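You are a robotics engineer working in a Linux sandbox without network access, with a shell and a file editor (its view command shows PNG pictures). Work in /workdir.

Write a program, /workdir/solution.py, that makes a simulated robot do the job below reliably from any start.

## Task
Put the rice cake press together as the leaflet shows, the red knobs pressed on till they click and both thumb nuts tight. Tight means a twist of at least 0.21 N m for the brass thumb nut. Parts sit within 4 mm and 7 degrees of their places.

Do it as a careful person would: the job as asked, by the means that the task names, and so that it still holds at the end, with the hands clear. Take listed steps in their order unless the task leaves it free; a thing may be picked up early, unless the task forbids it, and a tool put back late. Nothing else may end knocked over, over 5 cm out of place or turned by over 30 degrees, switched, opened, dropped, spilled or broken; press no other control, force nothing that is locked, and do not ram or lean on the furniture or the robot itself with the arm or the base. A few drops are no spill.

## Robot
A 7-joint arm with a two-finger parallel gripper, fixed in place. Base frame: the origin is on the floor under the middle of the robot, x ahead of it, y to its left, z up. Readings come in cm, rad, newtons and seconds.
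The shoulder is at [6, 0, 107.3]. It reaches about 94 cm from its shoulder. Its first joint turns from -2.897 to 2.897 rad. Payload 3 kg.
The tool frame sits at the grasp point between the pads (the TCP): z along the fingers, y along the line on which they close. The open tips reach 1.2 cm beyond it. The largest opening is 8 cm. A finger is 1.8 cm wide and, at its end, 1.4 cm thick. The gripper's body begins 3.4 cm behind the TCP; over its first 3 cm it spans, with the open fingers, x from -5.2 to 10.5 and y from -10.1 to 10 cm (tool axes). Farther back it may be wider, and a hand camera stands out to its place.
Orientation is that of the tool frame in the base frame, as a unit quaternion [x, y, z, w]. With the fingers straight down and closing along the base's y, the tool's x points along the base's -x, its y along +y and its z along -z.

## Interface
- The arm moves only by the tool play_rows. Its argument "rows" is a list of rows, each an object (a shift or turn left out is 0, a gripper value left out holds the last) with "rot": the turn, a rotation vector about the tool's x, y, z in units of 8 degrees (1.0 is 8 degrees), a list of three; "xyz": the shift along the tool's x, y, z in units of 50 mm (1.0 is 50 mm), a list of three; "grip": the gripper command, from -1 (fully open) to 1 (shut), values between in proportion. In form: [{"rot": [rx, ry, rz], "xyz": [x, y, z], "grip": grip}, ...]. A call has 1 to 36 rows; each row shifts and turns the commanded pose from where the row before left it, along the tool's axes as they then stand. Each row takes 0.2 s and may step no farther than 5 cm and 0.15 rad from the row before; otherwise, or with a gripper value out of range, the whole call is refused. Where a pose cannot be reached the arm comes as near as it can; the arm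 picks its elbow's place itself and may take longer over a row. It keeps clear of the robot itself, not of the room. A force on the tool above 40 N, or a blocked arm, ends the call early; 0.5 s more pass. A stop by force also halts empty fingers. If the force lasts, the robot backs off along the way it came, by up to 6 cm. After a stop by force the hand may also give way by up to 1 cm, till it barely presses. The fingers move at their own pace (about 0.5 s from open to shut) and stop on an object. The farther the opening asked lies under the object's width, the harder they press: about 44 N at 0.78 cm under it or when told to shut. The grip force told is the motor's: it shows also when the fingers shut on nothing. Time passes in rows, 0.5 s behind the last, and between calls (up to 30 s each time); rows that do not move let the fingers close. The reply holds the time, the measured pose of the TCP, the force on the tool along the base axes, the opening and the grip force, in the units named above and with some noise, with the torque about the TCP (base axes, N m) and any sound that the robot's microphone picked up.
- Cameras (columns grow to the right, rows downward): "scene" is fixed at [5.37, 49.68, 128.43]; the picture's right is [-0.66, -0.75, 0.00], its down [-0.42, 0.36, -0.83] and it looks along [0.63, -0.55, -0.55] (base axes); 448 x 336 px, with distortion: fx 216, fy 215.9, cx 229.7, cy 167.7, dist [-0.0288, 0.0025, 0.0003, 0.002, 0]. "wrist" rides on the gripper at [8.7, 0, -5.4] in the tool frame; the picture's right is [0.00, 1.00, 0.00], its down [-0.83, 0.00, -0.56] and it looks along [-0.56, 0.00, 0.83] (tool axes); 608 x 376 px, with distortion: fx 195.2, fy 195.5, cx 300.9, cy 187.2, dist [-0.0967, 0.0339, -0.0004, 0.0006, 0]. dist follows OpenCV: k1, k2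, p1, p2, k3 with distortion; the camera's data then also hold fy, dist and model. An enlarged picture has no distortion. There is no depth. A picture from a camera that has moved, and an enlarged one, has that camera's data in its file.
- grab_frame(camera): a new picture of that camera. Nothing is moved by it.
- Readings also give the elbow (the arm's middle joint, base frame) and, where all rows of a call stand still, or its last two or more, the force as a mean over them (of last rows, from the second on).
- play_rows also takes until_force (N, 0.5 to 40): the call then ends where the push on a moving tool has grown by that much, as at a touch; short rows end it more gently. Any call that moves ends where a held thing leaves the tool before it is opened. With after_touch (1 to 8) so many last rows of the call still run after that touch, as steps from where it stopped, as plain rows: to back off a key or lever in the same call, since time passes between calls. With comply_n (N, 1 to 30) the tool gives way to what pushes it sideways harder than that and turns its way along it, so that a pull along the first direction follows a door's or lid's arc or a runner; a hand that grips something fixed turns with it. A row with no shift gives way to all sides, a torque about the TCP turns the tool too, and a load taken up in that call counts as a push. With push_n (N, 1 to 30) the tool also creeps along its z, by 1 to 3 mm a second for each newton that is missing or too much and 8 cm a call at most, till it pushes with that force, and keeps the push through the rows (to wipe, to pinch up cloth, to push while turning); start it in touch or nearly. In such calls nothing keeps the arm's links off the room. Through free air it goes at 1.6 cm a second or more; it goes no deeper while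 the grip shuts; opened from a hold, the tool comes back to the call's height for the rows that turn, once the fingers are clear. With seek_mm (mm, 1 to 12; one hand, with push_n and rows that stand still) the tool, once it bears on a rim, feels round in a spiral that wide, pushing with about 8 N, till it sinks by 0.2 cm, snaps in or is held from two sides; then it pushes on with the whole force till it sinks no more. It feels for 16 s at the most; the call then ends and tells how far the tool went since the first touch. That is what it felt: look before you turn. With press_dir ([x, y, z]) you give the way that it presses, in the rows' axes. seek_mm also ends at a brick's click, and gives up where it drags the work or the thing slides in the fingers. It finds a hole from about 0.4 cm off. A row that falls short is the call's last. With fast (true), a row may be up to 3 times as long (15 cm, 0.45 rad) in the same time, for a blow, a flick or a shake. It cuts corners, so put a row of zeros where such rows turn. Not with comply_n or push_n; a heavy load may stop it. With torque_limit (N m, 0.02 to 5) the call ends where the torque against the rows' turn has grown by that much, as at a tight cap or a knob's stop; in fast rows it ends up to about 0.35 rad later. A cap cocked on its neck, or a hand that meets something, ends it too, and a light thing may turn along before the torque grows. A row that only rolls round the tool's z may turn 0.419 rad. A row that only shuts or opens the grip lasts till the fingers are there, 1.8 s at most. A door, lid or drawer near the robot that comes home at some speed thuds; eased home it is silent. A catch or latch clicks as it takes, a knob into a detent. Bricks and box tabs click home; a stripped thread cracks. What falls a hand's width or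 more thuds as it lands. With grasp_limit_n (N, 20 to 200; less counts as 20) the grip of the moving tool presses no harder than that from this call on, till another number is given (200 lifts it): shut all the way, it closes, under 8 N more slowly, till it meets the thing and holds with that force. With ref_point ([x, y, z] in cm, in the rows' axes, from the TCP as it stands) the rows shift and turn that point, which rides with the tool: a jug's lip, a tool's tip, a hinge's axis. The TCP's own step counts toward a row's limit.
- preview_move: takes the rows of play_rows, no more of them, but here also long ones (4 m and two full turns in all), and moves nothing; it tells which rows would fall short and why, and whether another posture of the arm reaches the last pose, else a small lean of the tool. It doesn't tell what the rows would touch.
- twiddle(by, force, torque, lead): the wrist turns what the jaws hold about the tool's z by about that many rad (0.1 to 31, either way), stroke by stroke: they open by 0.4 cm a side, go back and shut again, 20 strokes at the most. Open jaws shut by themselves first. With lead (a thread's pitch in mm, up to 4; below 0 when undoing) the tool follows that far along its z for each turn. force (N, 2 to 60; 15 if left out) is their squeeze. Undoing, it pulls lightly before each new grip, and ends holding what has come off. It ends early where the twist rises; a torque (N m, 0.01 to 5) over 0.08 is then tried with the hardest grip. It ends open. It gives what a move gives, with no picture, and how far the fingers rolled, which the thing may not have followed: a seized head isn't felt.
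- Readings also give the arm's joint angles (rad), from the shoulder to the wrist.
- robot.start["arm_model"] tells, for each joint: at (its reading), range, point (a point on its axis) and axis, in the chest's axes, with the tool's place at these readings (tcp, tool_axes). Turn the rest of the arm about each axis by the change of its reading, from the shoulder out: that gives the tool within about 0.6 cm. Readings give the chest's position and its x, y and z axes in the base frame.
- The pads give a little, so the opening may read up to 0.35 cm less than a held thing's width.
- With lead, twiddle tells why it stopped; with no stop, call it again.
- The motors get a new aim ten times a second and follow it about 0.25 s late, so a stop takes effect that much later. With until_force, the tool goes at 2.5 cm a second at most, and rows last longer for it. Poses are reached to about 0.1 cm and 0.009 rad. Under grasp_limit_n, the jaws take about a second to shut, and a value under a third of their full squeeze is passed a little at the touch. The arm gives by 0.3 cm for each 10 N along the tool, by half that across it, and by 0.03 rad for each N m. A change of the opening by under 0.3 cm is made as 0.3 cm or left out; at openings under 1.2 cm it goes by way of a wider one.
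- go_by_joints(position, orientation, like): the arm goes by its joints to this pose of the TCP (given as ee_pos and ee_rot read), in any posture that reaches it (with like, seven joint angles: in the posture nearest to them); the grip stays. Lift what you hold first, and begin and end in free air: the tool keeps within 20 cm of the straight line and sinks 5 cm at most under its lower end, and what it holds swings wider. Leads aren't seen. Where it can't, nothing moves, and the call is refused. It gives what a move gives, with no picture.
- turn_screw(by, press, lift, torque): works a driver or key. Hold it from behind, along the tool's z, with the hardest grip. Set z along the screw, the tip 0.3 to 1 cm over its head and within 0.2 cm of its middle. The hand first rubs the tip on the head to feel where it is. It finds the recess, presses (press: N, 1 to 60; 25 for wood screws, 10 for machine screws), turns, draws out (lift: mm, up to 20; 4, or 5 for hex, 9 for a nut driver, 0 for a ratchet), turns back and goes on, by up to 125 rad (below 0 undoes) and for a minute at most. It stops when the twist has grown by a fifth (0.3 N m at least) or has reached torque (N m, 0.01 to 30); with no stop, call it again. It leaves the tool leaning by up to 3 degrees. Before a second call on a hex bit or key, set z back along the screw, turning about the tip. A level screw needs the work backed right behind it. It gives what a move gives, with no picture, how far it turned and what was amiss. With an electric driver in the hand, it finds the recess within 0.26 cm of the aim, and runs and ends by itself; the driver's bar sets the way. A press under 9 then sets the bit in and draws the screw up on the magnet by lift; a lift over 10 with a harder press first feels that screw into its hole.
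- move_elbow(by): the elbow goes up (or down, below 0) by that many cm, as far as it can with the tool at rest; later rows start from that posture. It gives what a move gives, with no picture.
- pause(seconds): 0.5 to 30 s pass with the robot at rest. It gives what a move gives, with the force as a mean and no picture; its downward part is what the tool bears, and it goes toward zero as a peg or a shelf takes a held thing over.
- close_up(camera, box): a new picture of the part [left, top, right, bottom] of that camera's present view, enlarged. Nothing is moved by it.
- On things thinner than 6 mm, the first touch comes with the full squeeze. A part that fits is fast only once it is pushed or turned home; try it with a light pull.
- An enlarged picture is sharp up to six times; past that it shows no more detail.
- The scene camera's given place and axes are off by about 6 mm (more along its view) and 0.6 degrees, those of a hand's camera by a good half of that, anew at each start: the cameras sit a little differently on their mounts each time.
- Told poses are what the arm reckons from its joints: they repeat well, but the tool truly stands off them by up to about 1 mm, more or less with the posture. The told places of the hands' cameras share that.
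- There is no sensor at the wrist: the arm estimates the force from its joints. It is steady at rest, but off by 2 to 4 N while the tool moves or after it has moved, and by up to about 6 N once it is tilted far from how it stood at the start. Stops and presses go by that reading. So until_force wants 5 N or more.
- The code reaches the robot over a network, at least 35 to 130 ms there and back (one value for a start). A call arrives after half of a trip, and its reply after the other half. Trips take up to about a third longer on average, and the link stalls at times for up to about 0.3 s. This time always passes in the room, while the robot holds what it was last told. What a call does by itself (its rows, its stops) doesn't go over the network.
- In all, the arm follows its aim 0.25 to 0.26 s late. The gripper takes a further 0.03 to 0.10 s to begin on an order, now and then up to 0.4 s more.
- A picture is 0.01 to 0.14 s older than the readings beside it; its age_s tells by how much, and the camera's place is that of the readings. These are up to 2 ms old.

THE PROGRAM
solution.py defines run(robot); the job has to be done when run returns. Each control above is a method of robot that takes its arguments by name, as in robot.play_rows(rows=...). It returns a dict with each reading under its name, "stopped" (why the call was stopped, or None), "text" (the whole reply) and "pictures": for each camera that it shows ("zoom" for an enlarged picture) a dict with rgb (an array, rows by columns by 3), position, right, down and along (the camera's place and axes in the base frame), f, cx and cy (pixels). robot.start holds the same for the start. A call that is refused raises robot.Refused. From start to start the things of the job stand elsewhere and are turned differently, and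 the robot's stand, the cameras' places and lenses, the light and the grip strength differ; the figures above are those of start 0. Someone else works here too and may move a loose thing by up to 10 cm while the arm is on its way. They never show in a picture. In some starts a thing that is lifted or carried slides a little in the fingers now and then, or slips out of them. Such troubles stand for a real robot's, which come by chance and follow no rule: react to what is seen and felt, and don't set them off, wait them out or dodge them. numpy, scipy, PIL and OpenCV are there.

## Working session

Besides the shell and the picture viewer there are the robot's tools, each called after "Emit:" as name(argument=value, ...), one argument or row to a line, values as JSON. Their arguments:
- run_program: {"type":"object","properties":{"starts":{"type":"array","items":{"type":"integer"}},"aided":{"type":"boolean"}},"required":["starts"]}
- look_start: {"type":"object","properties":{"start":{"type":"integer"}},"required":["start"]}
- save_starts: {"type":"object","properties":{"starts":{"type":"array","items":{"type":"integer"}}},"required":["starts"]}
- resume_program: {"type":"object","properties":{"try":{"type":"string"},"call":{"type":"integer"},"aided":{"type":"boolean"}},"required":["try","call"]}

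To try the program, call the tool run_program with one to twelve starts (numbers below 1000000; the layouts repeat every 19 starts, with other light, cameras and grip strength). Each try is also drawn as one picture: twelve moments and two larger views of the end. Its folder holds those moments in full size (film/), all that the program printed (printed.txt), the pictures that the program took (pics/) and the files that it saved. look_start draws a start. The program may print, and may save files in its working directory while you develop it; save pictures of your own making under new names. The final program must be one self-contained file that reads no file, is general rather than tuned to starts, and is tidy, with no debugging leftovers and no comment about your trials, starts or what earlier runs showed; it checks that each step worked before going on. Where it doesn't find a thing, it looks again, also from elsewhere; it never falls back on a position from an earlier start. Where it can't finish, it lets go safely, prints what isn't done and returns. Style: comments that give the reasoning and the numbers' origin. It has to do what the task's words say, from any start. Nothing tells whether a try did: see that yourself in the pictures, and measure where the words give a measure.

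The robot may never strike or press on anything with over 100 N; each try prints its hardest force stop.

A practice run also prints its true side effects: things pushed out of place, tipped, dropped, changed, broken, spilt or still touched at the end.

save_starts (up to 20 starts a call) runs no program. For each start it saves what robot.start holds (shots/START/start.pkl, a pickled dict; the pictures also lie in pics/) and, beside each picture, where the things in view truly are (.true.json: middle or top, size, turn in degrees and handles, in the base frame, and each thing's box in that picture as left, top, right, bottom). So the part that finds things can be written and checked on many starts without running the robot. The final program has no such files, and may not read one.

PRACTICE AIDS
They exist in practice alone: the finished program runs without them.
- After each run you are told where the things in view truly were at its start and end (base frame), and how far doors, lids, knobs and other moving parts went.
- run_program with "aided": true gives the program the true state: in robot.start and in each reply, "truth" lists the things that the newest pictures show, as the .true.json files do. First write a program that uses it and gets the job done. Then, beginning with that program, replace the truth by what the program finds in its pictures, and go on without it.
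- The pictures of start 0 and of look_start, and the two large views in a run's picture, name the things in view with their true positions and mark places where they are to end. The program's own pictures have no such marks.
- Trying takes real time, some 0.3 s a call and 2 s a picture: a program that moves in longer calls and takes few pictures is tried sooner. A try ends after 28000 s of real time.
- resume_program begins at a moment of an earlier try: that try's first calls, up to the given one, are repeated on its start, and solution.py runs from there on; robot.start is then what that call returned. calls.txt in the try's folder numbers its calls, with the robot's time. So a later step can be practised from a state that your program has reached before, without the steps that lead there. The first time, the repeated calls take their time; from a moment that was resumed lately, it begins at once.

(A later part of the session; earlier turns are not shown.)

```bash
cd /workdir; ls; wc -l src/*; cat src/55_grasps.py
```

```text
dev
pics
runs
shots
solution.py
src
src_bak1
src_bak2
src_bak3
src_bak4
src_bak5
src_bak6
src_bak7
src_bak8
src_bak9
start0
states
v
   171 src/10_head.py
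   195 src/20_view.py
   211 src/40_fit.py
   144 src/45_find.py
   185 src/47_fallen.py
   199 src/50_room.py
   228 src/55_grasps.py
   247 src/60_arm.py
   317 src/70_scout.py
   620 src/80_job.py
  2517 total


# ---------------------------------------------------------------- choosing how to hold a part

TILTS = (0, -8, -15, -22, -30, 8, 15)       # of the hand, in the order of liking
FAR_TILTS = (21, 28, 34, -38, -45, -52)     # for parts in a corner or at the end of the arm's reach


def tilts_for(kind):
    """The tilts at which a part can be fitted. A nut is turned about the fingers' axis."""
    return (0,) if kind in SLABS or kind == "nut" else TILTS


def tips_under(tilt):
    """How far the fingertips reach below the TCP: they end 1.2 cm beyond it and 0.9 cm to each side."""
    return 1.2 * np.cos(np.radians(tilt)) + 0.9 * abs(np.sin(np.radians(tilt)))


def hold_for(kind, tilt, short=0.0, higher=0.0):
    """The pose of a part in the tool frame when it is taken at this tilt, the TCP `short` of its axis."""
    return Pose([-short * np.sign(tilt), 0.0, TIPS[kind] + higher + tips_under(tilt)], hand_down(0.0, tilt)).inv()


def gape(kind):
    """How far the fingers open for a part. Bars lie close together; a tamper's disc is wider anyway."""
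    return width_of(kind) + (0.8 if kind in SLABS else 1.2)


def lowest(kind, seat, again=False):
    """Where a part is let go. A tube is then a little over its seat, since the post would meet the palm;
    taken `again`, it is held nearer its top."""
    return seat.shifted((2.0 if again else 2.6) * UP) if kind == "tube" else seat


def marks_for(room, kind, tools):
    """How much room the hand has to take or leave a part at each of these poses; below 0 it is too tight."""
    # Beside a bar the fingers open no more than there is room for.
    boxes = finger_boxes(width_of(kind) - 0.4 if kind in SLABS else gape(kind))
    hand, fingers = room.gaps(tools, HAND), room.gaps(tools, boxes, arm=False)
    failed = [any(np.linalg.norm(tool.place - old.place) < 2.0 and (old.turn.inv() * tool.turn).magnitude() < 0.4
                  for old in room.shunned) for tool in tools]
    return np.min([hand - 0.45, 3 * (fingers - 0.15), np.where(failed, 0.01, 1.5)], axis=0)


def best_pose(room, kind, pose, hold, twisted=45.0, allowed=at_ease):
    """The tool's pose with the most room for a part so held at `pose`, and its mark.

    A round part may face any way, a bar two.
    """
    yaws = pose.yaw + np.arange(0.0, 360.0, 180.0 if kind in SLABS else 6.0)
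    tools = [tool for tool in (standing(pose.place, yaw) * hold.inv() for yaw in yaws) if allowed(tool)]
    if not tools:
        return None, -9.0
    marks = marks_for(room, kind, tools)
    # Among equals: an arm that is not quite stretched, and a twist near the one it has.
    liking = [0.2 * min(ARM_SPAN[1] - span(tool), 2.0) - abs(twist(tool) - twisted) / 1500 for tool in tools]
    best = int(np.argmax(np.where(marks > 0, marks + liking, marks - 1)))
    return tools[best], float(marks[best])


def grasp_for_seat(room, thing, seat, twisted=45.0):
    """A grasp with which the part can also go to its seat, or None."""
    kind, room = thing.kind, room.without([thing])
    options = []
    for tilt in () if thing.fallen else tilts_for(kind):
        hold = hold_for(kind, tilt)
        grasp, mark = best_pose(room, kind, thing.pose, hold, twisted)
        if mark > 0 and kind not in SLABS:
            mark = min(mark, best_pose(room, kind, lowest(kind, seat), hold)[1])
        if mark > 0:
            options.append((mark - abs(tilt) / 30, grasp))
        if mark > 0.6:
            break
    return max(options, key=lambda option: option[0])[1] if options else None


def over_table(tool):
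    """How much lower the tool could be before the hand or the fingertips come too near the table."""
    hand, fingers = (tool.apply(corners_of(boxes))[:, 2].min() - TABLE for boxes in (HAND, finger_boxes(4.0)))
    return min(hand - 0.45, fingers - 0.12)


def laid(kind, lean):
    """The pose of a part that touches the plane z = 0 at this lean."""
    part = leaning(lean)
    return part.shifted(-part.apply(SHELLS[kind])[:, 2].min() * UP)


def lying_lean(kind):
    """The lean of a part that lies on its side. A tamper rests on its disc's edge and its pin."""
    return 107 if kind == "tamper" else 90


def set_down(kind, hold):
    """How to put a part so held on the table: the pose of the spot in the tool frame, and the part's lean.

    Let go at up to 38 degrees, a part rocks onto its foot, and a tube at up to 8. If the hand cannot
    tilt far enough for that, the part is laid on its side, to be gripped anew. By its centre of mass,
    a nut would fall onto its head from 113 degrees on, a knob from 126.
    """
    fingers = hold.inv().axis(2)
    tilt = np.degrees(np.arctan2(fingers[0], -fingers[2]))
    upright, lying = range(0, 4 if kind == "tube" else 31, 3), range(lying_lean(kind), 109 if kind == "nut" else 120, 3)
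    for lean in (0,) if kind in SLABS else (*upright, *lying):
        tool = laid(kind, np.copysign(lean, tilt)) * hold.inv()
        if abs(abs(tilt) - lean) < 68 and over_table(tool.shifted(TABLE * UP)) > 0:
            return tool.inv(), lean
    return hold, np.inf


@functools.lru_cache(None)
def holds_across(kind):
    """All ways to hold a part with the fingers closing across its axis, each with the lean it would be left at."""
    middle = {"tamper": 3.9, "tube": 8.8, "nut": 1.0}.get(kind, height_of(kind) / 2) * UP
    # Where that middle lies between the pads. A flat nut can be turned far only if it is held in their corner.
    places = [(0.0, 0.0, z) for z in (0.0, 0.3, 0.6, 0.85)] + [(x, 0.0, 1.0) for x in (-0.5, 0.5)] * (kind == "nut")
    holds = []
    for tilt, place in itertools.product((0,) if kind in SLABS else range(-180, 180, 5), places):
        hold = Pose(middle - hand_down(0.0, tilt).apply(place), hand_down(0.0, tilt)).inv()
        if hold.apply(SHELLS[kind])[:, 2].min() > -3.0 and (abs(tilt) <= 90 or kind not in REVERSIBLE):
            # A deep grip is worth a few degrees of lean.
            holds.append((hold, set_down(kind, hold)[1] + 5 * np.sum(np.abs(place))))
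    return sorted((option for option in holds if option[1] < np.inf), key=lambda option: option[1])


def fallen_grasp(room, thing, most=np.inf):
    """A grasp on a fallen part from which it can be turned as far upright as may be, or None.

    With it the part can be left at a lean of `most` or less.
    """
    kind, room = thing.kind, room.without([thing])
    poses = [thing.pose, turned_over(kind, thing.pose)][:1 + (kind in REVERSIBLE)]
    if kind not in SLABS:
        poses = [spun(pose, np.cross(UP, pose.axis(2))) for pose in poses]
    poses = [pose * standing(np.zeros(3), yaw) for pose in poses for yaw in range(0, 360, 180 if kind in SLABS else 15)]
    poses = [pose for pose in poses if abs(pose.axis(1)[2]) < 0.4]          # the wide hand cannot lean far sideways
    best, grasp = -np.inf, None
    for hold, lean in holds_across(kind):
        if 0.6 - lean / 20 < best or lean > most:
            break
        tools = [tool for tool in (pose * hold.inv() for pose in poses)
                 if tool.axis(2)[2] < -0.6 and over_table(tool) > 0 and at_ease(tool)]
        for tool, mark in zip(tools, marks_for(room, kind, tools) if tools else []):
            worth = min(mark, 0.6) - lean / 20 - abs(tool.axis(1)[2]) - abs(tool.tilt) / 300
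            if mark > 0 and worth > best:
                best, grasp = worth, tool
    return grasp


def any_grasp(room, thing, twisted=45.0, bold=True):
    """A grasp that will do for moving the part on the table, or None.

    A full grip from an easy posture comes first. Failing that, and if `bold`, the arm stretches, and
    the pads take the part off their middle or higher up: a tamper by its pin, others by their upper half.
    """
    if thing.fallen:
        return fallen_grasp(room, thing)
    kind, room = thing.kind, room.without([thing])
    high = {"tamper": 1.9, "ring": 0.3, "knob": 0.4, "nut": 0.3}.get(kind, 0.0)
    awkward = [(0.0, 0.0), (0.5, 0.0), (-0.5, 0.0), (0.0, high), (0.6, high), (-0.5, high), (1.1, 0.0)]
    for allowed, offsets in [(at_ease, awkward[:1]), (at_a_stretch, awkward)][:1 + bold]:
        options = []
        for tilt, (short, higher) in itertools.product((0,) if kind in SLABS else TILTS + FAR_TILTS, offsets):
            grasp, mark = best_pose(room, kind, thing.pose, hold_for(kind, tilt, short, higher), twisted, allowed)
            if mark > 0:
                ease = min(mark, 0.8) + 0.5 * min(ARM_SPAN[1] - span(grasp), 1.5)
                if ease > 1.5:
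                    return grasp
                options.append((ease - abs(tilt) / 90 - abs(short) / 3 - 0.1 * (higher > 0), grasp))
        if options:
            return max(options, key=lambda option: option[0])[1]
    return None


def drags_for(room, thing):
    """Ways to draw a part into the open with shut fingertips on its top, best first, as (tool's pose, shift)."""
    room, points, middle = room.without([thing]), thing.points(), middle_of(thing.kind, thing.pose)
    near = points[np.linalg.norm((points - middle)[:, :2], axis=1) < 2.6]
    top = near[near[:, 2] > near[:, 2].max() - 0.15].mean(0)
    others = cKDTree(room.points())

    def openness(way):
        gaps = [min(others.query(points + far * way)[0].min(), room.leaflet_gap(points + far * way).min(),
                    depth_in(room.table, middle + far * way) - 3.0, 8.0) for far in (1.0, 2.0, 4.0, 6.0, 12.0, 18.0)]
        outward = (flat_distance(middle, SHOULDER) > 70) * way @ heading(azimuth(middle))
        return 3 * min(gaps[:4]) + np.mean(gaps) - 3 * outward

    ways = sorted(map(heading, range(0, 360, 15)), key=openness, reverse=True)
    for way, length in itertools.product(ways, (6.0, 2.0)):
        # A part that rolls falls behind the fingertips, so they begin on its far side.
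        tools = [Pose(top - 0.3 * way + tips_under(tilt) * UP, hand_down(yaw, tilt))
                 for tilt in TILTS + FAR_TILTS for yaw in range(0, 360, 15)]
        tools = [tool for tool in tools if at_a_stretch(tool) and at_a_stretch(tool.shifted(length * way))]
        if tools:
            gaps = np.min([room.gaps([tool.shifted(far * way) for tool in tools], HAND + finger_boxes(0.0))
                           for far in np.arange(0.0, length + 1, 2.0)], axis=0)
            liking = np.minimum(gaps, 1.0) - [abs(tool.tilt) / 100 for tool in tools]
            best = int(np.argmax(np.where(gaps > 0.25, liking, -9)))
            if gaps[best] > 0.25:
                yield tools[best], length * way


def topple_for(room, thing):
    """How shut fingertips can tip over a bar that stands on its edge, as (tool's pose, shift); or None.

    It is to fall toward the side with more room, at worst onto another loose bar.
    """
    if thing.kind not in SLABS or abs(thing.pose.axis(1)[2]) < 0.85:
        return None
    room, points, middle = room.without([thing]), thing.points(), middle_of(thing.kind, thing.pose)
    _, width, thickness, _ = SLABS[thing.kind]
    yaw, top = bearing(thing.pose.axis(0)), middle[2] + width / 2
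    bars = [bar for kind in STEPS if kind in SLABS for bar in room.loose(kind)]
    options = []
    for way in (heading(yaw + 90), heading(yaw - 90)):
        flat = standing(at_height(middle + (width + thickness) / 2 * way, TABLE), yaw).apply(SHELLS[thing.kind])
        free, bars_apart = (cKDTree(r.points()[:, :2]).query(flat[:, :2])[0].min() for r in (room, room.without(bars)))
        if min(bars_apart, room.leaflet_gap(flat).min(), min(depth_in(room.table, point) for point in flat)) < 0.6:
            continue
        # The fingertips rise as the bar's rim does, or their friction would hold it down and it would slide.
        shift = 2.8 * way + 1.1 * UP
        for turn, tilt in itertools.product((90, -90), TILTS):
            start = at_height(middle + ((points - middle) @ way).min() * way - 1.6 * way, top - 1.1)
            hand = hand_down(yaw + turn, tilt)
            tool = Pose(start + (tips_under(tilt) * UP - 1.2 * at_height(hand.apply(UP), 0.0)), hand)
            if at_ease(tool) and room.gaps([tool, tool.shifted(shift)], HAND + finger_boxes(0.0)).min() > 0.25:
                options.append((min(free, 3.0) - abs(tilt) / 30, tool, shift))
    return max(options, key=lambda option: option[0])[1:] if options else None
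```

```bash
cd /workdir; sed -n 1,420p src/80_job.py
```

```text
# ---------------------------------------------------------------- handling parts

class Hands:
    """Takes parts up and sets them down."""

    def __init__(self, arm, eye, scout):
        self.arm, self.eye, self.scout, self.room = arm, eye, scout, arm.room
        self.sight = None                   # where in the tool frame the camera last saw the load
        self.idle_drags = 0                 # drags in a row that moved nothing; after each, another way is tried

    def take(self, thing, choose):
        """Looks at a loose part and picks it up by the grasp that `choose` gives for what is seen."""
        arm, kind = self.arm, thing.kind
        planned, before = choose(), thing.pose.place
        self.scout.locate(thing, planned)
        grasp = choose()
        if grasp is None:
            # Where there was only just room, a millimetre of the closer look decides it the other way.
            if flat_distance(thing.pose.place, before) > 0.3:
                raise Trouble(f"the hand has no room at the {kind}")
            grasp = planned.shifted(thing.pose.place - before)
        log("grasp", kind, round(twist(grasp)), round(grasp.tilt), round(span(grasp), 1))  #dbg
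        self.room.shunned.append(grasp)     # until it has worked
        self.close_on(thing, grasp)
        self.room.shunned.pop()
        arm.rise(4.0 if kind == "tube" else 1.5)                # off its peg, or off the table

    def close_on(self, thing, grasp):
        """Comes down on a part and grips it."""
        arm, kind = self.arm, thing.kind
        # A part looks the same when turned about its axis, so its frame is made to match the hand's.
        if kind in REVERSIBLE and grasp.axis(2) @ thing.pose.axis(2) > 0.01:
            thing.pose = turned_over(kind, thing.pose)
        thing.pose = spun(thing.pose, grasp.axis(1))
        tips = grasp.place[2] - tips_under(grasp.tilt)
        width, opening = width_of(kind, None if thing.fallen else tips - thing.pose.place[2]), gape(kind)
        if kind in SLABS:                   # each finger halves the gap to the next bar
            gap = self.room.without([thing]).gaps([grasp], finger_boxes(width), arm=False)[0]
            opening = width + np.clip(gap, 0.25, 0.8)
        # With the tips just over the part, a last look tells whether it is still there.
        up = UP - grasp.axis(1)[2] * grasp.axis(1)
        near = thing.points()[np.linalg.norm(thing.points() - grasp.place, axis=1) < 6.0]
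        over = grasp.shifted((near[:, 2].max() - tips + 0.5) / up[2] * up)
        arm.travel(over, rest=2, opening=opening)
        # A bar's ends are out of the picture; its height is left open, since it may lie on something thin.
        ways = (1,) if thing.fallen else (1, 2) if kind in SLABS else (1, 0)
        shifts = shifts_in(thing.pose.axis(1), thing.pose.axis(ways[-1]) * (len(ways) > 1), 0.5, 0.05)
        pose, support = fit([self.eye.between()], "fallen " + kind if thing.fallen else kind, thing.pose, ways, shifts)
        log("last look", (thing.pose.inv() * pose).place, round(support, 2))  #dbg
        if support < 0.3 or flat_distance(pose.place, thing.pose.place) > 0.3:
            raise Trouble(f"the {kind} has moved")
        arm.settle(over, within=0.08)
        if arm.lower(grasp.place[2], 0.3, 8.0, up) > 0.25:
            raise Trouble(f"the fingers met something on the way to the {kind}")
        arm.settle(grasp, within=0.06)
        arm.grip(0.0)
        log("gripped", kind, arm.opening, arm.reply["finger_force"])  #dbg
        if not -0.4 < arm.opening - width < 0.3:
            raise Trouble(f"the fingers did not close on the {kind}")
        # The pads have centred the part and turned it parallel to themselves.
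        hold = arm.pose.inv() * thing.pose
        arm.load, arm.width = thing, width
        arm.hold = Pose(hold.place * [1, 0, 1], Rotation.from_rotvec(hold.turn.as_rotvec() * Y))
        if not thing.fallen:
            self.sight = self.see_load(arm.hold)

    def see_load(self, hold):
        """The pose in the tool frame at which the camera sees the part in the fingers."""
        view = self.eye.between()
        expected = view.tool * hold
        pose, support = fit_upright(view, self.arm.load.kind, expected, -1.3, 0.6)
        change = expected.inv() * pose  #dbg
        log("hold", self.arm.load.kind, change.place, change.turn.as_rotvec(degrees=True)[1].round(1), round(support, 2), self.arm.opening, "SLID" * int(abs(change.place[2]) > 0.2))  #dbg
        return view.tool.inv() * pose if support > 0.3 else hold

    def check_hold(self):
        """Sees how the part has slid or pivoted in the fingers since the last look, and allows for it."""
        sight = self.see_load(self.sight)
        change = self.sight.inv() * sight
        self.arm.hold, self.sight = self.arm.hold * Pose(change.place * [1, 0, 1], change.turn), sight

    def free_spots(self, later):
        """Places for the part in the hand: bare ones first, and the nearer and more open the sooner."""
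        thing, bench = self.arm.load, self.scout.bench
        room, kind = self.room.without([thing]), thing.kind
        others = cKDTree(np.vstack([room.points(), later.points()])[:, :2])
        litter = cKDTree(room.litter[:, :2])
        spots, yaws = [], (0, 45, 90, 135) if kind in SLABS else (0,)
        for x, y, yaw in itertools.product(range(-51, 52, 3), range(-21, 28, 3), yaws):
            spot = bench * standing([x, y, 0.0], yaw)
            outline = spot.apply(SHELLS[kind][::5] * [1, 1, 0])
            free = min(others.query(outline[:, :2])[0].min(), room.leaflet_gap(outline).min() - 3.0)
            if free > (1.8 if kind in SLABS else 3.3) and 40 < flat_distance(spot.place, SHOULDER) < 78 and \
                    min(depth_in(room.table, point) for point in outline) > (1.5 if kind in SLABS else 4.5):
                littered = litter.query(outline[:, :2])[0].min() < 2.0
                spots.append(((littered, flat_distance(spot.place, self.arm.pose.place) - 6 * min(free, 10.0)), spot))
        return [spot for _, spot in sorted(spots, key=lambda spot: spot[0])]

    def spot_for(self, hold, lean, later):
        """A free spot and the tool's pose there; if possible one where the part can be taken up again,
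        even in the room `later`."""
        arm, kind = self.arm, self.arm.load.kind
        room, makeshift = self.room.without([arm.load]), None

        def allowed(tool):
            # The hand can tilt far over a lying part only if that points away from the robot.
            astray = wrap(bearing((tool * arm.hold).axis(2)) - azimuth(tool.place))
            return at_ease(tool) and (lean < 60 or abs(astray) < 25)

        for spot in self.free_spots(later):
            tool, mark = best_pose(room, kind, spot, hold, twist(arm.pose), allowed)
            if mark > 0:
                makeshift = makeshift or (spot, tool)
                lying = standing(spot.place, bearing((tool * arm.hold).axis(2))) * laid(kind, lying_lean(kind))
                if all(best_pose(r, kind, spot, hold_for(kind, 0))[1] > (kind not in SLABS) for r in (room, later)) \
                        and (lean < 60 or fallen_grasp(room, Thing(kind, lying), 60.0) is not None):
                    return spot, tool
        if makeshift is None:
            raise Trouble("there is no free spot on the table")
        return makeshift

    def set_aside(self, later):
        """Stands the part in the hand on a free spot."""
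        arm, thing, kind = self.arm, self.arm.load, self.arm.load.kind
        if not thing.fallen:
            self.check_hold()
        hold, lean = set_down(kind, arm.hold) if thing.fallen else (arm.hold, 0.0)
        spot, tool = self.spot_for(hold, lean, later)
        if thing.fallen:                    # the hand is carried upright, and tilted only over the spot
            arm.travel(self.scout.clear_of_all(Pose(tool.place, hand_down(tool.yaw))))
        arm.travel(tool.shifted(1.0 * UP), rest=1)
        arm.lower(tool.place[2] - (0.6 if thing.fallen else 0.1))
        log("aside", kind, spot.place, round(arm.pose.place[2] - tool.place[2], 2), "tilt", round(tool.tilt), round(arm.pose.tilt), "lean", round(lean), "q", np.array(arm.reply["joint angles"]))  #dbg
        self.let_go()
        thing.pose = standing(spot.place, tool.yaw)
        arm.rise(max(height_of(kind) - TIPS[kind] + 0.8, 2.0), 0.6)
        if thing.fallen and not self.scout.inspect(thing):
            raise Trouble(f"the {kind} has rolled away")
        if thing.fallen and lean < 60:      # it should have stood, so the spot may be uneven
            self.room.litter = np.vstack([self.room.litter, spot.apply(SHELLS[kind])])

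    def drag(self, thing):
        """Draws a part that cannot be gripped toward the open, with shut fingertips on its top."""
        arm, before = self.arm, middle_of(thing.kind, thing.pose)
        drags = list(itertools.islice(drags_for(self.room, thing), 0, 3 * self.idle_drags + 1, 3))
        if not drags:
            raise Trouble(f"the hand cannot get at the {thing.kind}")
        tool, shift = drags[-1]
        arm.travel(tool.shifted(1.0 * UP), rest=1, opening=0.0)
        if arm.lower(tool.place[2] - 0.8, 0.1, 6.0) > 0.15:         # the fingertips have met it
            arm.follow(line(arm.pose, arm.pose.shifted(shift), 0.3), push_n=5.0,
                       press_dir=arm.pose.turn.inv().apply(-UP).tolist())
            log("DRAG", thing.kind, shift, arm.pose.place - tool.place, round(tool.tilt))  #dbg
        arm.rise(3.0)
        thing.pose = thing.pose.shifted(shift * 0.7)
        if not self.scout.inspect(thing):
            raise Trouble(f"the {thing.kind} has rolled away")
        self.idle_drags = (self.idle_drags + 1) * (flat_distance(before, middle_of(thing.kind, thing.pose)) < 1.0)

    def topple(self, thing, tool, shift):
        """Tips over a bar that stands on its edge, with shut fingertips against its upper rim."""
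        arm = self.arm
        arm.travel(tool.shifted(2.0 * UP), rest=1, opening=0.0)
        arm.settle(tool.shifted(2.0 * UP), within=0.1)
        if arm.lower(tool.place[2], 0.3) < 0.25:
            arm.follow(line(arm.pose, tool.shifted(shift), 0.2), until_force=10.0)
        log("TOPPLE", thing.kind, shift, arm.pose.place - tool.place, round(tool.tilt))  #dbg
        arm.rise(3.0)
        thing.pose = thing.pose.shifted(at_height(shift, 0.0))
        if not self.scout.inspect(thing):
            raise Trouble(f"the {thing.kind} is not where it should have fallen")

    def let_go(self):
        thing, self.arm.load = self.arm.load, None
        thing.pose = self.arm.pose * self.arm.hold
        self.arm.grip(gape(thing.kind))


# ---------------------------------------------------------------- the job

# what a round part goes onto, and the height of that thing's foot over the table
TARGETS = {"ring": ("cup", 1.3), "tamper": ("ring", 1.3), "tube": ("post", 0.0), "knob": ("pin", 1.3),
           "nut": ("post", 0.0)}
SEATED = {"tamper": "stem", "nut": "wheel"}     # parts that look different on their seats
# how far over its seat a nut meets its thread, a knob its catch, and a tube's rounded mouth may seem to be
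PLAY = {"nut": 0.75, "knob": 0.15, "tube": 0.1}
LEAD = 1.25                                 # mm, the pitch of the posts' M8 thread
TIGHT = 0.28                                # N m: the 0.21 asked for and the 0.07 that a reading may be off


class Job:
    def __init__(self, robot):
        self.robot = robot
        self.room = Room()
        self.arm = Arm(robot, self.room)
        self.eye = Eye(robot, self.arm)
        self.scout = Scout(robot, self.arm, self.eye, self.room)
        self.hands = Hands(self.arm, self.eye, self.scout)
        self.todo = [(kind, x) for kind, (places, _, _) in STEPS.items() for x in places]
        self.begun = None                   # the part that is on its guide at the next seat, but not yet home
        # A picture that shows nothing of what is sought may also leave an array empty.
        self.mishaps = (Trouble, robot.Refused, ValueError, IndexError, cv2.error)

    def seat(self, kind, x):
        return self.scout.base.pose * Pose([x, 0.0, STEPS[kind][2]])

    def room_for(self, kind):
        """The room with the press built up to this kind of part, and without the loose parts."""
        room = self.room.without([thing for thing in self.room.things if thing.kind in STEPS])
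        for other in list(STEPS)[:list(STEPS).index(kind) + 1]:
            room.things += [Thing(other, self.seat(other, x)) for x in STEPS[other][0]]
        return room

    # ------------------------------------------------------------ getting hold of the next part

    def move_aside(self, thing):
        self.hands.take(thing, lambda: any_grasp(self.room, thing, twist(self.arm.pose)))
        self.hands.set_aside(self.room_for(thing.kind))

    def fetch_early(self):
        """Moves the parts that the growing press would shut in, such as between itself and the leaflet."""
        for thing in [thing for kind in ROUND for thing in self.room.loose(kind)]:
            if thing not in self.room.things or flat_distance(thing.pose.place, self.scout.base.pose.place) > 32:
                continue
            later = self.room_for(thing.kind)
            for bold in (False, True):
                if any_grasp(later, thing, bold=bold) is not None:
                    break
                if any_grasp(self.room, thing, bold=bold) is not None:
                    log("EARLY", thing.kind, thing.pose.place)  #dbg
                    self.move_aside(thing)
                    break

    def in_the_way(self, thing):
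        """A loose part that has to go before the hand can get at this one, or None."""
        near = sorted((other for kind in ROUND for other in self.room.loose(kind) if other is not thing),
                      key=lambda other: flat_distance(other.pose.place, thing.pose.place))[:6]
        for count in (1, 2, 3):
            for group in itertools.combinations(near, count):
                if any_grasp(self.room.without(group), thing) is not None:
                    for other in group:
                        if any_grasp(self.room, other) is not None:
                            return other
        return None

    def clear(self, things):
        """Gets one of these parts to a better spot, or else what is in its way; failing that, drags one."""
        for thing in things:
            push = topple_for(self.room, thing)
            if push is not None:
                return self.hands.topple(thing, *push)
        movable = (thing for thing in things
                   if (thing.kind in ROUND or thing.fallen) and any_grasp(self.room, thing) is not None)
        thing = next(itertools.chain(movable, filter(None, map(self.in_the_way, things))), None)
        log("CLEAR", things[0].kind, thing and thing.kind, thing and thing.pose.place)  #dbg
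        if thing is None:
            self.hands.drag(things[self.hands.idle_drags % len(things)])
        else:
            self.move_aside(thing)

    def tidy(self):
        """Stands up the fallen parts. One that is hemmed in can wait until it is due, unless it is near the press."""
        press = cKDTree(np.vstack([thing.points() for thing in self.room.things if thing.fitted])[:, :2])
        for _ in range(8):
            fallen = [thing for thing in self.room.things if thing.fallen and not thing.fitted and
                      (press.query(thing.points()[:, :2])[0].min() < 10.0 or any_grasp(self.room, thing) is not None)]
            if not fallen:
                return
            self.clear(fallen)

    def crowding(self, kind, seat):
        """The loose part that leaves the hand no room at a seat, or None."""
        def mark(gone):
            return max(best_pose(self.room.without(gone), kind, lowest(kind, seat, again=True), hold_for(kind, tilt))[1]
                       for tilt in tilts_for(kind))

        near = [thing for other in ROUND for thing in self.room.loose(other)
                if flat_distance(thing.pose.place, seat.place) < 18]
        if kind in SLABS or not near or not mark([]) <= 0 < mark(near):
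            return None
        return max(near, key=lambda thing: mark([thing]) - flat_distance(thing.pose.place, seat.place) / 100)

    def fetch(self, kind, x):
        """Picks up a part of this kind so that it can go to its seat, if need be by way of a better spot."""
        room, seat = self.room, self.seat(kind, x)
        for _ in range(6):
            crowding = self.crowding(kind, seat)
            things = [crowding] if crowding else room.loose(kind)
            things.sort(key=lambda thing: flat_distance(thing.pose.place, SHOULDER))
            if not things:
                raise Trouble(f"no {kind} is to be seen")
            for thing in things:
                if thing.kind == kind and grasp_for_seat(room, thing, seat) is not None:
                    return self.hands.take(thing, lambda: grasp_for_seat(room, thing, seat, twist(self.arm.pose)))
            self.clear(things)
        raise Trouble(f"the hand cannot get at any {kind}")

    # ------------------------------------------------------------ fitting it

    def aim(self, kind, x):
        """Measures the seat of the part in the hand and goes over it; returns the part's pose there."""
        arm, scout = self.arm, self.scout
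        seat = self.seat(kind, x)
        tool, _ = best_pose(self.room.without([arm.load]), kind, lowest(kind, seat), arm.hold, twist(arm.pose))
        if tool is None:
            raise Trouble(f"the seat of the {kind} is out of reach")
        if kind in SLABS:
            scout.measure_posts(tool.turn)
            seat = self.seat(kind, x)
            seat = standing(seat.place, wrap(seat.yaw, tool.yaw - 90, 180))
        else:
            feature, foot = TARGETS[kind]
            found = scout.measure(feature, scout.base.pose * Pose([x, 0.0, foot]), tool.turn)
            seat = standing(at_height(found.place, seat.place[2]), tool.yaw)
        log("aim", kind, round(twist(tool)), round(tool.tilt))  #dbg
        self.hands.check_hold()
        arm.travel(self.tool_at(seat, STEPS[kind][1][0] + 1.5), rest=2)
        self.hands.check_hold()
        return seat

    def tool_at(self, seat, level):
        """The tool's pose that has its load over a seat, with its foot `level` over the table."""
        return Pose(at_height(seat.place, TABLE + level), seat.turn) * self.arm.hold.inv()

    def slide(self, z):
        """Lowers the part along what it is on until the TCP is at `z`; returns what is left of the way.

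        Rubbing can stop the arm too, so it goes on for as long as it gains ground.
        """
        arm = self.arm
        while arm.pose.place[2] - z > 0.12:
            before = arm.pose.place[2]
            arm.lower(z, 0.4 if before - z > 0.7 else 0.1, 10.0)
            if before - arm.pose.place[2] < 0.1:
                break
        return arm.pose.place[2] - z

    def level(self):
        """Turns the bar in the hand level about its higher end."""
        arm, bar = self.arm, self.arm.pose * self.arm.hold
        ends = bar.apply(POSTS)[:, 2]
        log("level", round(np.ptp(ends), 2), arm.reply["force"])  #dbg
        if np.ptp(ends) > 0.3:
            arm.move(standing(at_height(bar.place, ends.max()), bar.yaw) * arm.hold.inv(), 0.15, rest=1)

    def slide_bar(self, seat):
        """Takes a bar down its posts. If one end lags, the bar pivots between the pads and wedges at
        about 4 degrees; it comes free when it is turned back."""
        home = seat.place[2] - TABLE
        for _ in range(6):
            self.slide(self.tool_at(seat, home + 0.4).place[2])
            left = self.slide(self.tool_at(seat, home - 0.05).place[2])
            log("home", self.arm.load.kind, round(left, 2), self.arm.reply["force"])  #dbg
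            if left < 0.3:
                return
            for _ in range(2):
                self.hands.check_hold()
                self.level()

    def thread(self, seat, level):
        """Gets the part in the hand onto what it meets `level` over the table; returns whether it is on."""
        arm, kind = self.arm, self.arm.load.kind
        ends = POSTS if kind in SLABS else np.zeros((1, 3))

        def depth():
            return TABLE + level - (arm.pose * arm.hold).apply(ends)[:, 2].max()

        if depth() > 0.25:
            return True
        over = self.tool_at(seat, level + (0.35 if kind in SLABS else 0.2))
        if self.slide(over.place[2]) < 0.3:
            arm.settle(over, arm.hold.apply(ends), 0.06 if kind in SLABS else 0.03 if kind == "ring" else 0.045)
        arm.lower(self.tool_at(seat, level - (0.6 if kind in SLABS else 0.45)).place[2], 0.07)
        if kind in SLABS:
            # An end that catches is not felt, since the bar pivots between the pads; but it is seen.
            self.hands.check_hold()
            for radius in (0.12, 0.2, 0.3):
                log("thread", kind, level, "depth", round(depth(), 2))  #dbg
                if depth() < 0.25:
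                    log("STIR", radius)  #dbg
                    arm.stir(radius, 0.4)
                    self.hands.check_hold()
                else:  #dbg
                    break  #dbg
            if depth() > 0.25:
                self.level()
        elif depth() < 0.25:
            log("thread", kind, level, "depth", round(depth(), 2))  #dbg
            arm.push(8.0, 3, seek_mm=3.0)
            log("SOUGHT", kind, (seat.inv() * arm.pose * arm.hold).place, (seat.inv() * arm.pose * arm.hold).turn.as_rotvec(degrees=True), round(depth(), 2))  #dbg
        return depth() > 0.25

    def lower_home(self, seat):
        """Takes the part in the hand down its guide and lets go; a nut goes only as far as its thread."""
        arm, thing = self.arm, self.arm.load
        _, meets, home = STEPS[thing.kind]
        guided = all(self.thread(seat, level) for level in meets)
        if guided and thing.kind in SLABS:
            self.slide_bar(seat)
        elif guided:
            # It goes down as far as the hand has room, and slides what is left.
            stops = [self.tool_at(seat, home + z) for z in np.arange(0.0, 4.0, 0.2)]
            stop = stops[int(np.argmax(self.room.without([thing]).gaps(stops, HAND) > 0.35))]
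            self.slide(stop.place[2] + PLAY.get(thing.kind, 0.0) + 0.4)
            left = self.slide(stop.place[2] - 0.05)
            log("home", thing.kind, round(stop.place[2] - stops[0].place[2], 2), round(left, 2), arm.reply["force"])  #dbg
            if thing.kind == "knob":
                self.press()
            elif left > PLAY.get(thing.kind, 0.0) + 0.3:
                arm.push(8.0, 3, seek_mm=2.0)
                log("SOUGHT low", thing.kind, round(arm.pose.place[2] - stop.place[2], 2))  #dbg
        self.hands.let_go()

    def press(self):
        """Presses on the knob, harder step by step, until it clicks."""
        arm = self.arm
        for force in (10.0, 15.0, 20.0, 25.0, 30.0):
            if "snap" not in arm.heard:
```

```bash
cd /workdir; sed -n 420,620p src/80_job.py
```

```text
            if "snap" not in arm.heard:
                arm.push(force, 8)
                log("press", force, arm.pose.place[2], arm.reply["force"])  #dbg
        arm.push(2.0, 5)
        if "snap" not in arm.heard:         # the push ends at 30 N; the arm stops by itself at 40
            arm.lower(arm.pose.place[2] - 1.3, 0.05, 34.0)
            arm.push(2.0, 5)

    def find_on_guide(self, thing, seat):
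        """Looks for a part on its seat and above it, up to where it was let go; returns its pose or None."""
        arm, kind = self.arm, thing.kind
        highest = max(thing.pose.place[2] - seat.place[2], 0.0) + 0.6
        top = thing.pose.place[2] + height_of(kind)
        if flat_distance(arm.pose.place, seat.place) > 1.5 or arm.pose.place[2] > top + 3.0:
            over = seat.shifted((highest + height_of(kind) - TIPS[kind]) * UP)
            arm.travel(self.seat_grasp(thing, over), rest=2, opening=gape(kind))
        view = self.eye.between()
        seat = standing(seat.place, wrap(seat.yaw, arm.pose.yaw - 90, 180) if kind in SLABS else arm.pose.yaw)
        fits = [fit_upright(view, SEATED.get(kind, kind), seat.shifted(z * UP), -0.4, 0.9)
                for z in np.arange(0.0, highest, 1.2)]
        # A tube's wall fits at any height; so the lowest of the fits that are about as good is taken.
        pose, support = max(fits, key=lambda found: found[1] - 0.04 * found[0].place[2])
        log("after", kind, (seat.inv() * pose).place, round(support, 2), (seat.inv() * pose).turn.as_rotvec(degrees=True)[1].round(1))  #dbg
        return pose if support > 0.3 else None

    def seat_grasp(self, thing, pose):
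        """A grasp on a part that is at this pose on its guide."""
        room = self.room.without([thing])
        for tilt in tilts_for(thing.kind):
            tool, mark = best_pose(room, thing.kind, pose, hold_for(thing.kind, tilt), twist(self.arm.pose))
            if mark > 0:
                return tool
        raise Trouble(f"the hand has no room at the seat of the {thing.kind}")

    def bring_home(self, thing, seat):
        """Works a part down its guide, with a new grip each time, until it is seen on its seat."""
        arm, kind = self.arm, thing.kind
        for _ in range(4):
            if arm.load is not None:
                self.lower_home(seat)
            pose = self.find_on_guide(thing, seat)
            if pose is None:
                self.begun = None
                self.scout.lose(thing)
                raise Trouble(f"the {kind} is not seen on its seat")
            # The job allows 4 mm; the camera tells a height to 1.5 mm.
            if pose.place[2] - seat.place[2] < 0.25 + PLAY.get(kind, 0.0) and (kind != "knob" or "snap" in arm.heard):
                thing.pose, self.begun = seat, None
                return
            log("REGRIP", kind)  #dbg
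            thing.pose = pose
            if kind == "tube" and pose.place[2] < lowest(kind, seat).place[2]:
                pose = lowest(kind, seat, again=True)
            self.hands.close_on(thing, self.seat_grasp(thing, standing(pose.place, pose.yaw)))
            arm.rise(0.3, 0.1)
        raise Trouble(f"the {kind} sticks on its way down")

    def is_tight(self, tool):
        """Whether the nut between the jaws withstands the twist that is asked for.

        The pads pass on most just after they lie flat on two of its twelve sides, so they are turned by up
        to a twelfth of a turn. The reading is noisy and drifts with the joints' angles; so the same turn is
        made with open jaws first, and two readings in a row are averaged.
        """
        arm, steps = self.arm, np.arange(9)

        def readings(opening):
            arm.move(tool, rest=1)
            arm.settle(tool, within=0.05)
            arm.grip(opening)
            for _ in steps:
                arm.move(arm.pose.nudged(np.append(np.zeros(5), 0.06)), rest=2)
                yield arm.reply["moment"][2]

        idle = np.polyval(np.polyfit(steps, list(readings(gape("nut"))), 1), steps)
        twists = [0.0]
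        for reading, zero in zip(readings(0.0), idle):
            twists.append(reading - zero)
            if np.mean(twists[-2:]) > TIGHT:
                break
        arm.grip(gape("nut"))
        log("twist", round(twist(tool)), round(np.mean(twists[-2:]), 2), np.array(twists))  #dbg
        return np.mean(twists[-2:]) > TIGHT

    def screw(self, nut):
        """Turns down the nut, which is on its thread, until it is seen on the bar and felt to be tight."""
        arm = self.arm
        for _ in range(8):
            yaw = azimuth(nut.pose.place) + max(twist(arm.pose), TWIST[0] + 30.0)      # with room to turn on
            tool = standing(nut.pose.place, yaw) * hold_for("nut", 0).inv()
            if flat_distance(arm.pose.place, tool.place) > 0.5 or arm.pose.place[2] > tool.place[2] + 1.5:
                tool = best_pose(self.room.without([nut]), "nut", nut.pose, hold_for("nut", 0))[0]
                arm.travel(tool.shifted(3.0 * UP), rest=2, opening=gape("nut"))
            pose = self.find_on_guide(nut, nut.pose)
            if pose is None:
                raise Trouble("the nut is not seen on its post")
            height = pose.place[2] - nut.pose.place[2]
            tool = tool.shifted(max(height, 0.0) * UP)
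            arm.settle(tool, within=0.05)
            if height < 0.15 and arm.stalled and self.is_tight(tool):
                return
            arm.twiddle(by=31.0, force=15.0, torque=0.3, lead=LEAD)
        raise Trouble("the nut does not get tight")

    # ------------------------------------------------------------ the whole of it

    def begin(self, thing):
        """Takes up a part as begun if it is upright over the seat that is due, and low enough to be guided."""
        kind, x = self.todo[0]
        if (thing.kind == kind and flat_distance(thing.pose.place, self.seat(kind, x).place) < 0.8
                and thing.pose.axis(2)[2] > 0.95 and thing.pose.place[2] < TABLE + STEPS[kind][1][0] - 0.1):
            self.begun, thing.fitted, thing.fallen = thing, True, False
        return thing is self.begun

    def free_hand(self):
        """Gets the hand out and empty."""
        arm, thing = self.arm, self.arm.load
        if thing is None:
            arm.grip(min(arm.opening + 1.0, 8.0))
        else:
            thing.pose = arm.pose * arm.hold
            if self.begin(thing):           # pulling it back up could jam it
                self.hands.let_go()
            elif not arm.holding():
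                self.scout.lose(thing)
                arm.load = None
        arm.back_out()
        if arm.load is not None:
            self.hands.set_aside(self.room_for(thing.kind))

    def insist(self, action):
        """Does something; after each trouble anew, with an empty hand and a new look over the table."""
        for attempt in range(10):
            try:
                if attempt:
                    self.free_hand()
                    if self.scout.explored:
                        self.scout.survey()
                return action()
            except self.mishaps as trouble:
                print(f"Looking again, since {trouble}.")
                log("TROUBLE", trouble, self.arm.pose.place, self.arm.opening, "" if isinstance(trouble, Trouble) else traceback.format_exc())  #dbg
                last = trouble
        raise Trouble(last)

    def fit_part(self, kind, x):
        """Gets a part of this kind onto the seat at `x` along the base."""
        seat = self.seat(kind, x)
        if self.begun is None and not any(map(self.begin, self.room.loose(kind))):
            self.tidy()
            self.fetch_early()
            self.fetch(kind, x)
            seat, self.arm.heard = self.aim(kind, x), ""
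            if not self.thread(seat, STEPS[kind][1][0]):
                raise Trouble(f"the {kind} did not go on")
            self.begun, self.arm.load.fitted = self.arm.load, True
        thing = self.begun
        self.bring_home(thing, seat)
        return thing

    def step(self, kind, x):
        thing = self.insist(lambda: self.fit_part(kind, x))
        if kind == "nut":
            # Tightening the second nut may settle the bar under the first, so that one is then tried again.
            earlier = [other for other in self.room.without([thing]).things if other.kind == kind and other.fitted]
            for nut in [thing, *earlier]:
                self.insist(lambda: self.screw(nut))
        self.arm.back_out(max(height_of(kind) - TIPS[kind] + 0.8, 2.0))

    def build(self):
        if not self.scout.explored:  #dbg
            self.insist(self.scout.explore)  #dbg
        self.insist(self.scout.explore)  #fin
        while self.todo:
            self.step(*self.todo[0])
            del self.todo[0]

    def withdraw(self):
        """Leaves the hand empty and clear of everything; after a finished job, in front of the press."""
        arm = self.arm
        try:
            if self.todo:
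                self.free_hand()
            else:
                front = self.scout.base.pose * standing([0.0, -16.0, 0.0], 90.0)
                arm.travel(self.scout.clear_of_all(self.eye.above(front.place, hand_down(front.yaw), 24.0)))
        except self.mishaps:
            if arm.load is not None:        # no free spot could be reached, so it is set on what is under it
                arm.follow(line(arm.pose, Pose(at_height(arm.pose.place, TABLE), arm.pose.turn), 0.4), until_force=7.0)
                self.hands.let_go()
        arm.back_out(8.0)


def run(robot):
    job = Job(robot)
    try:
        job.build()
        print("The press is put together: the knobs have clicked and both nuts are tight.")
    except job.mishaps as trouble:
        print(f"Giving up, since {trouble}. Not done: {', '.join(kind for kind, _ in job.todo)}.")
    job.withdraw()
```

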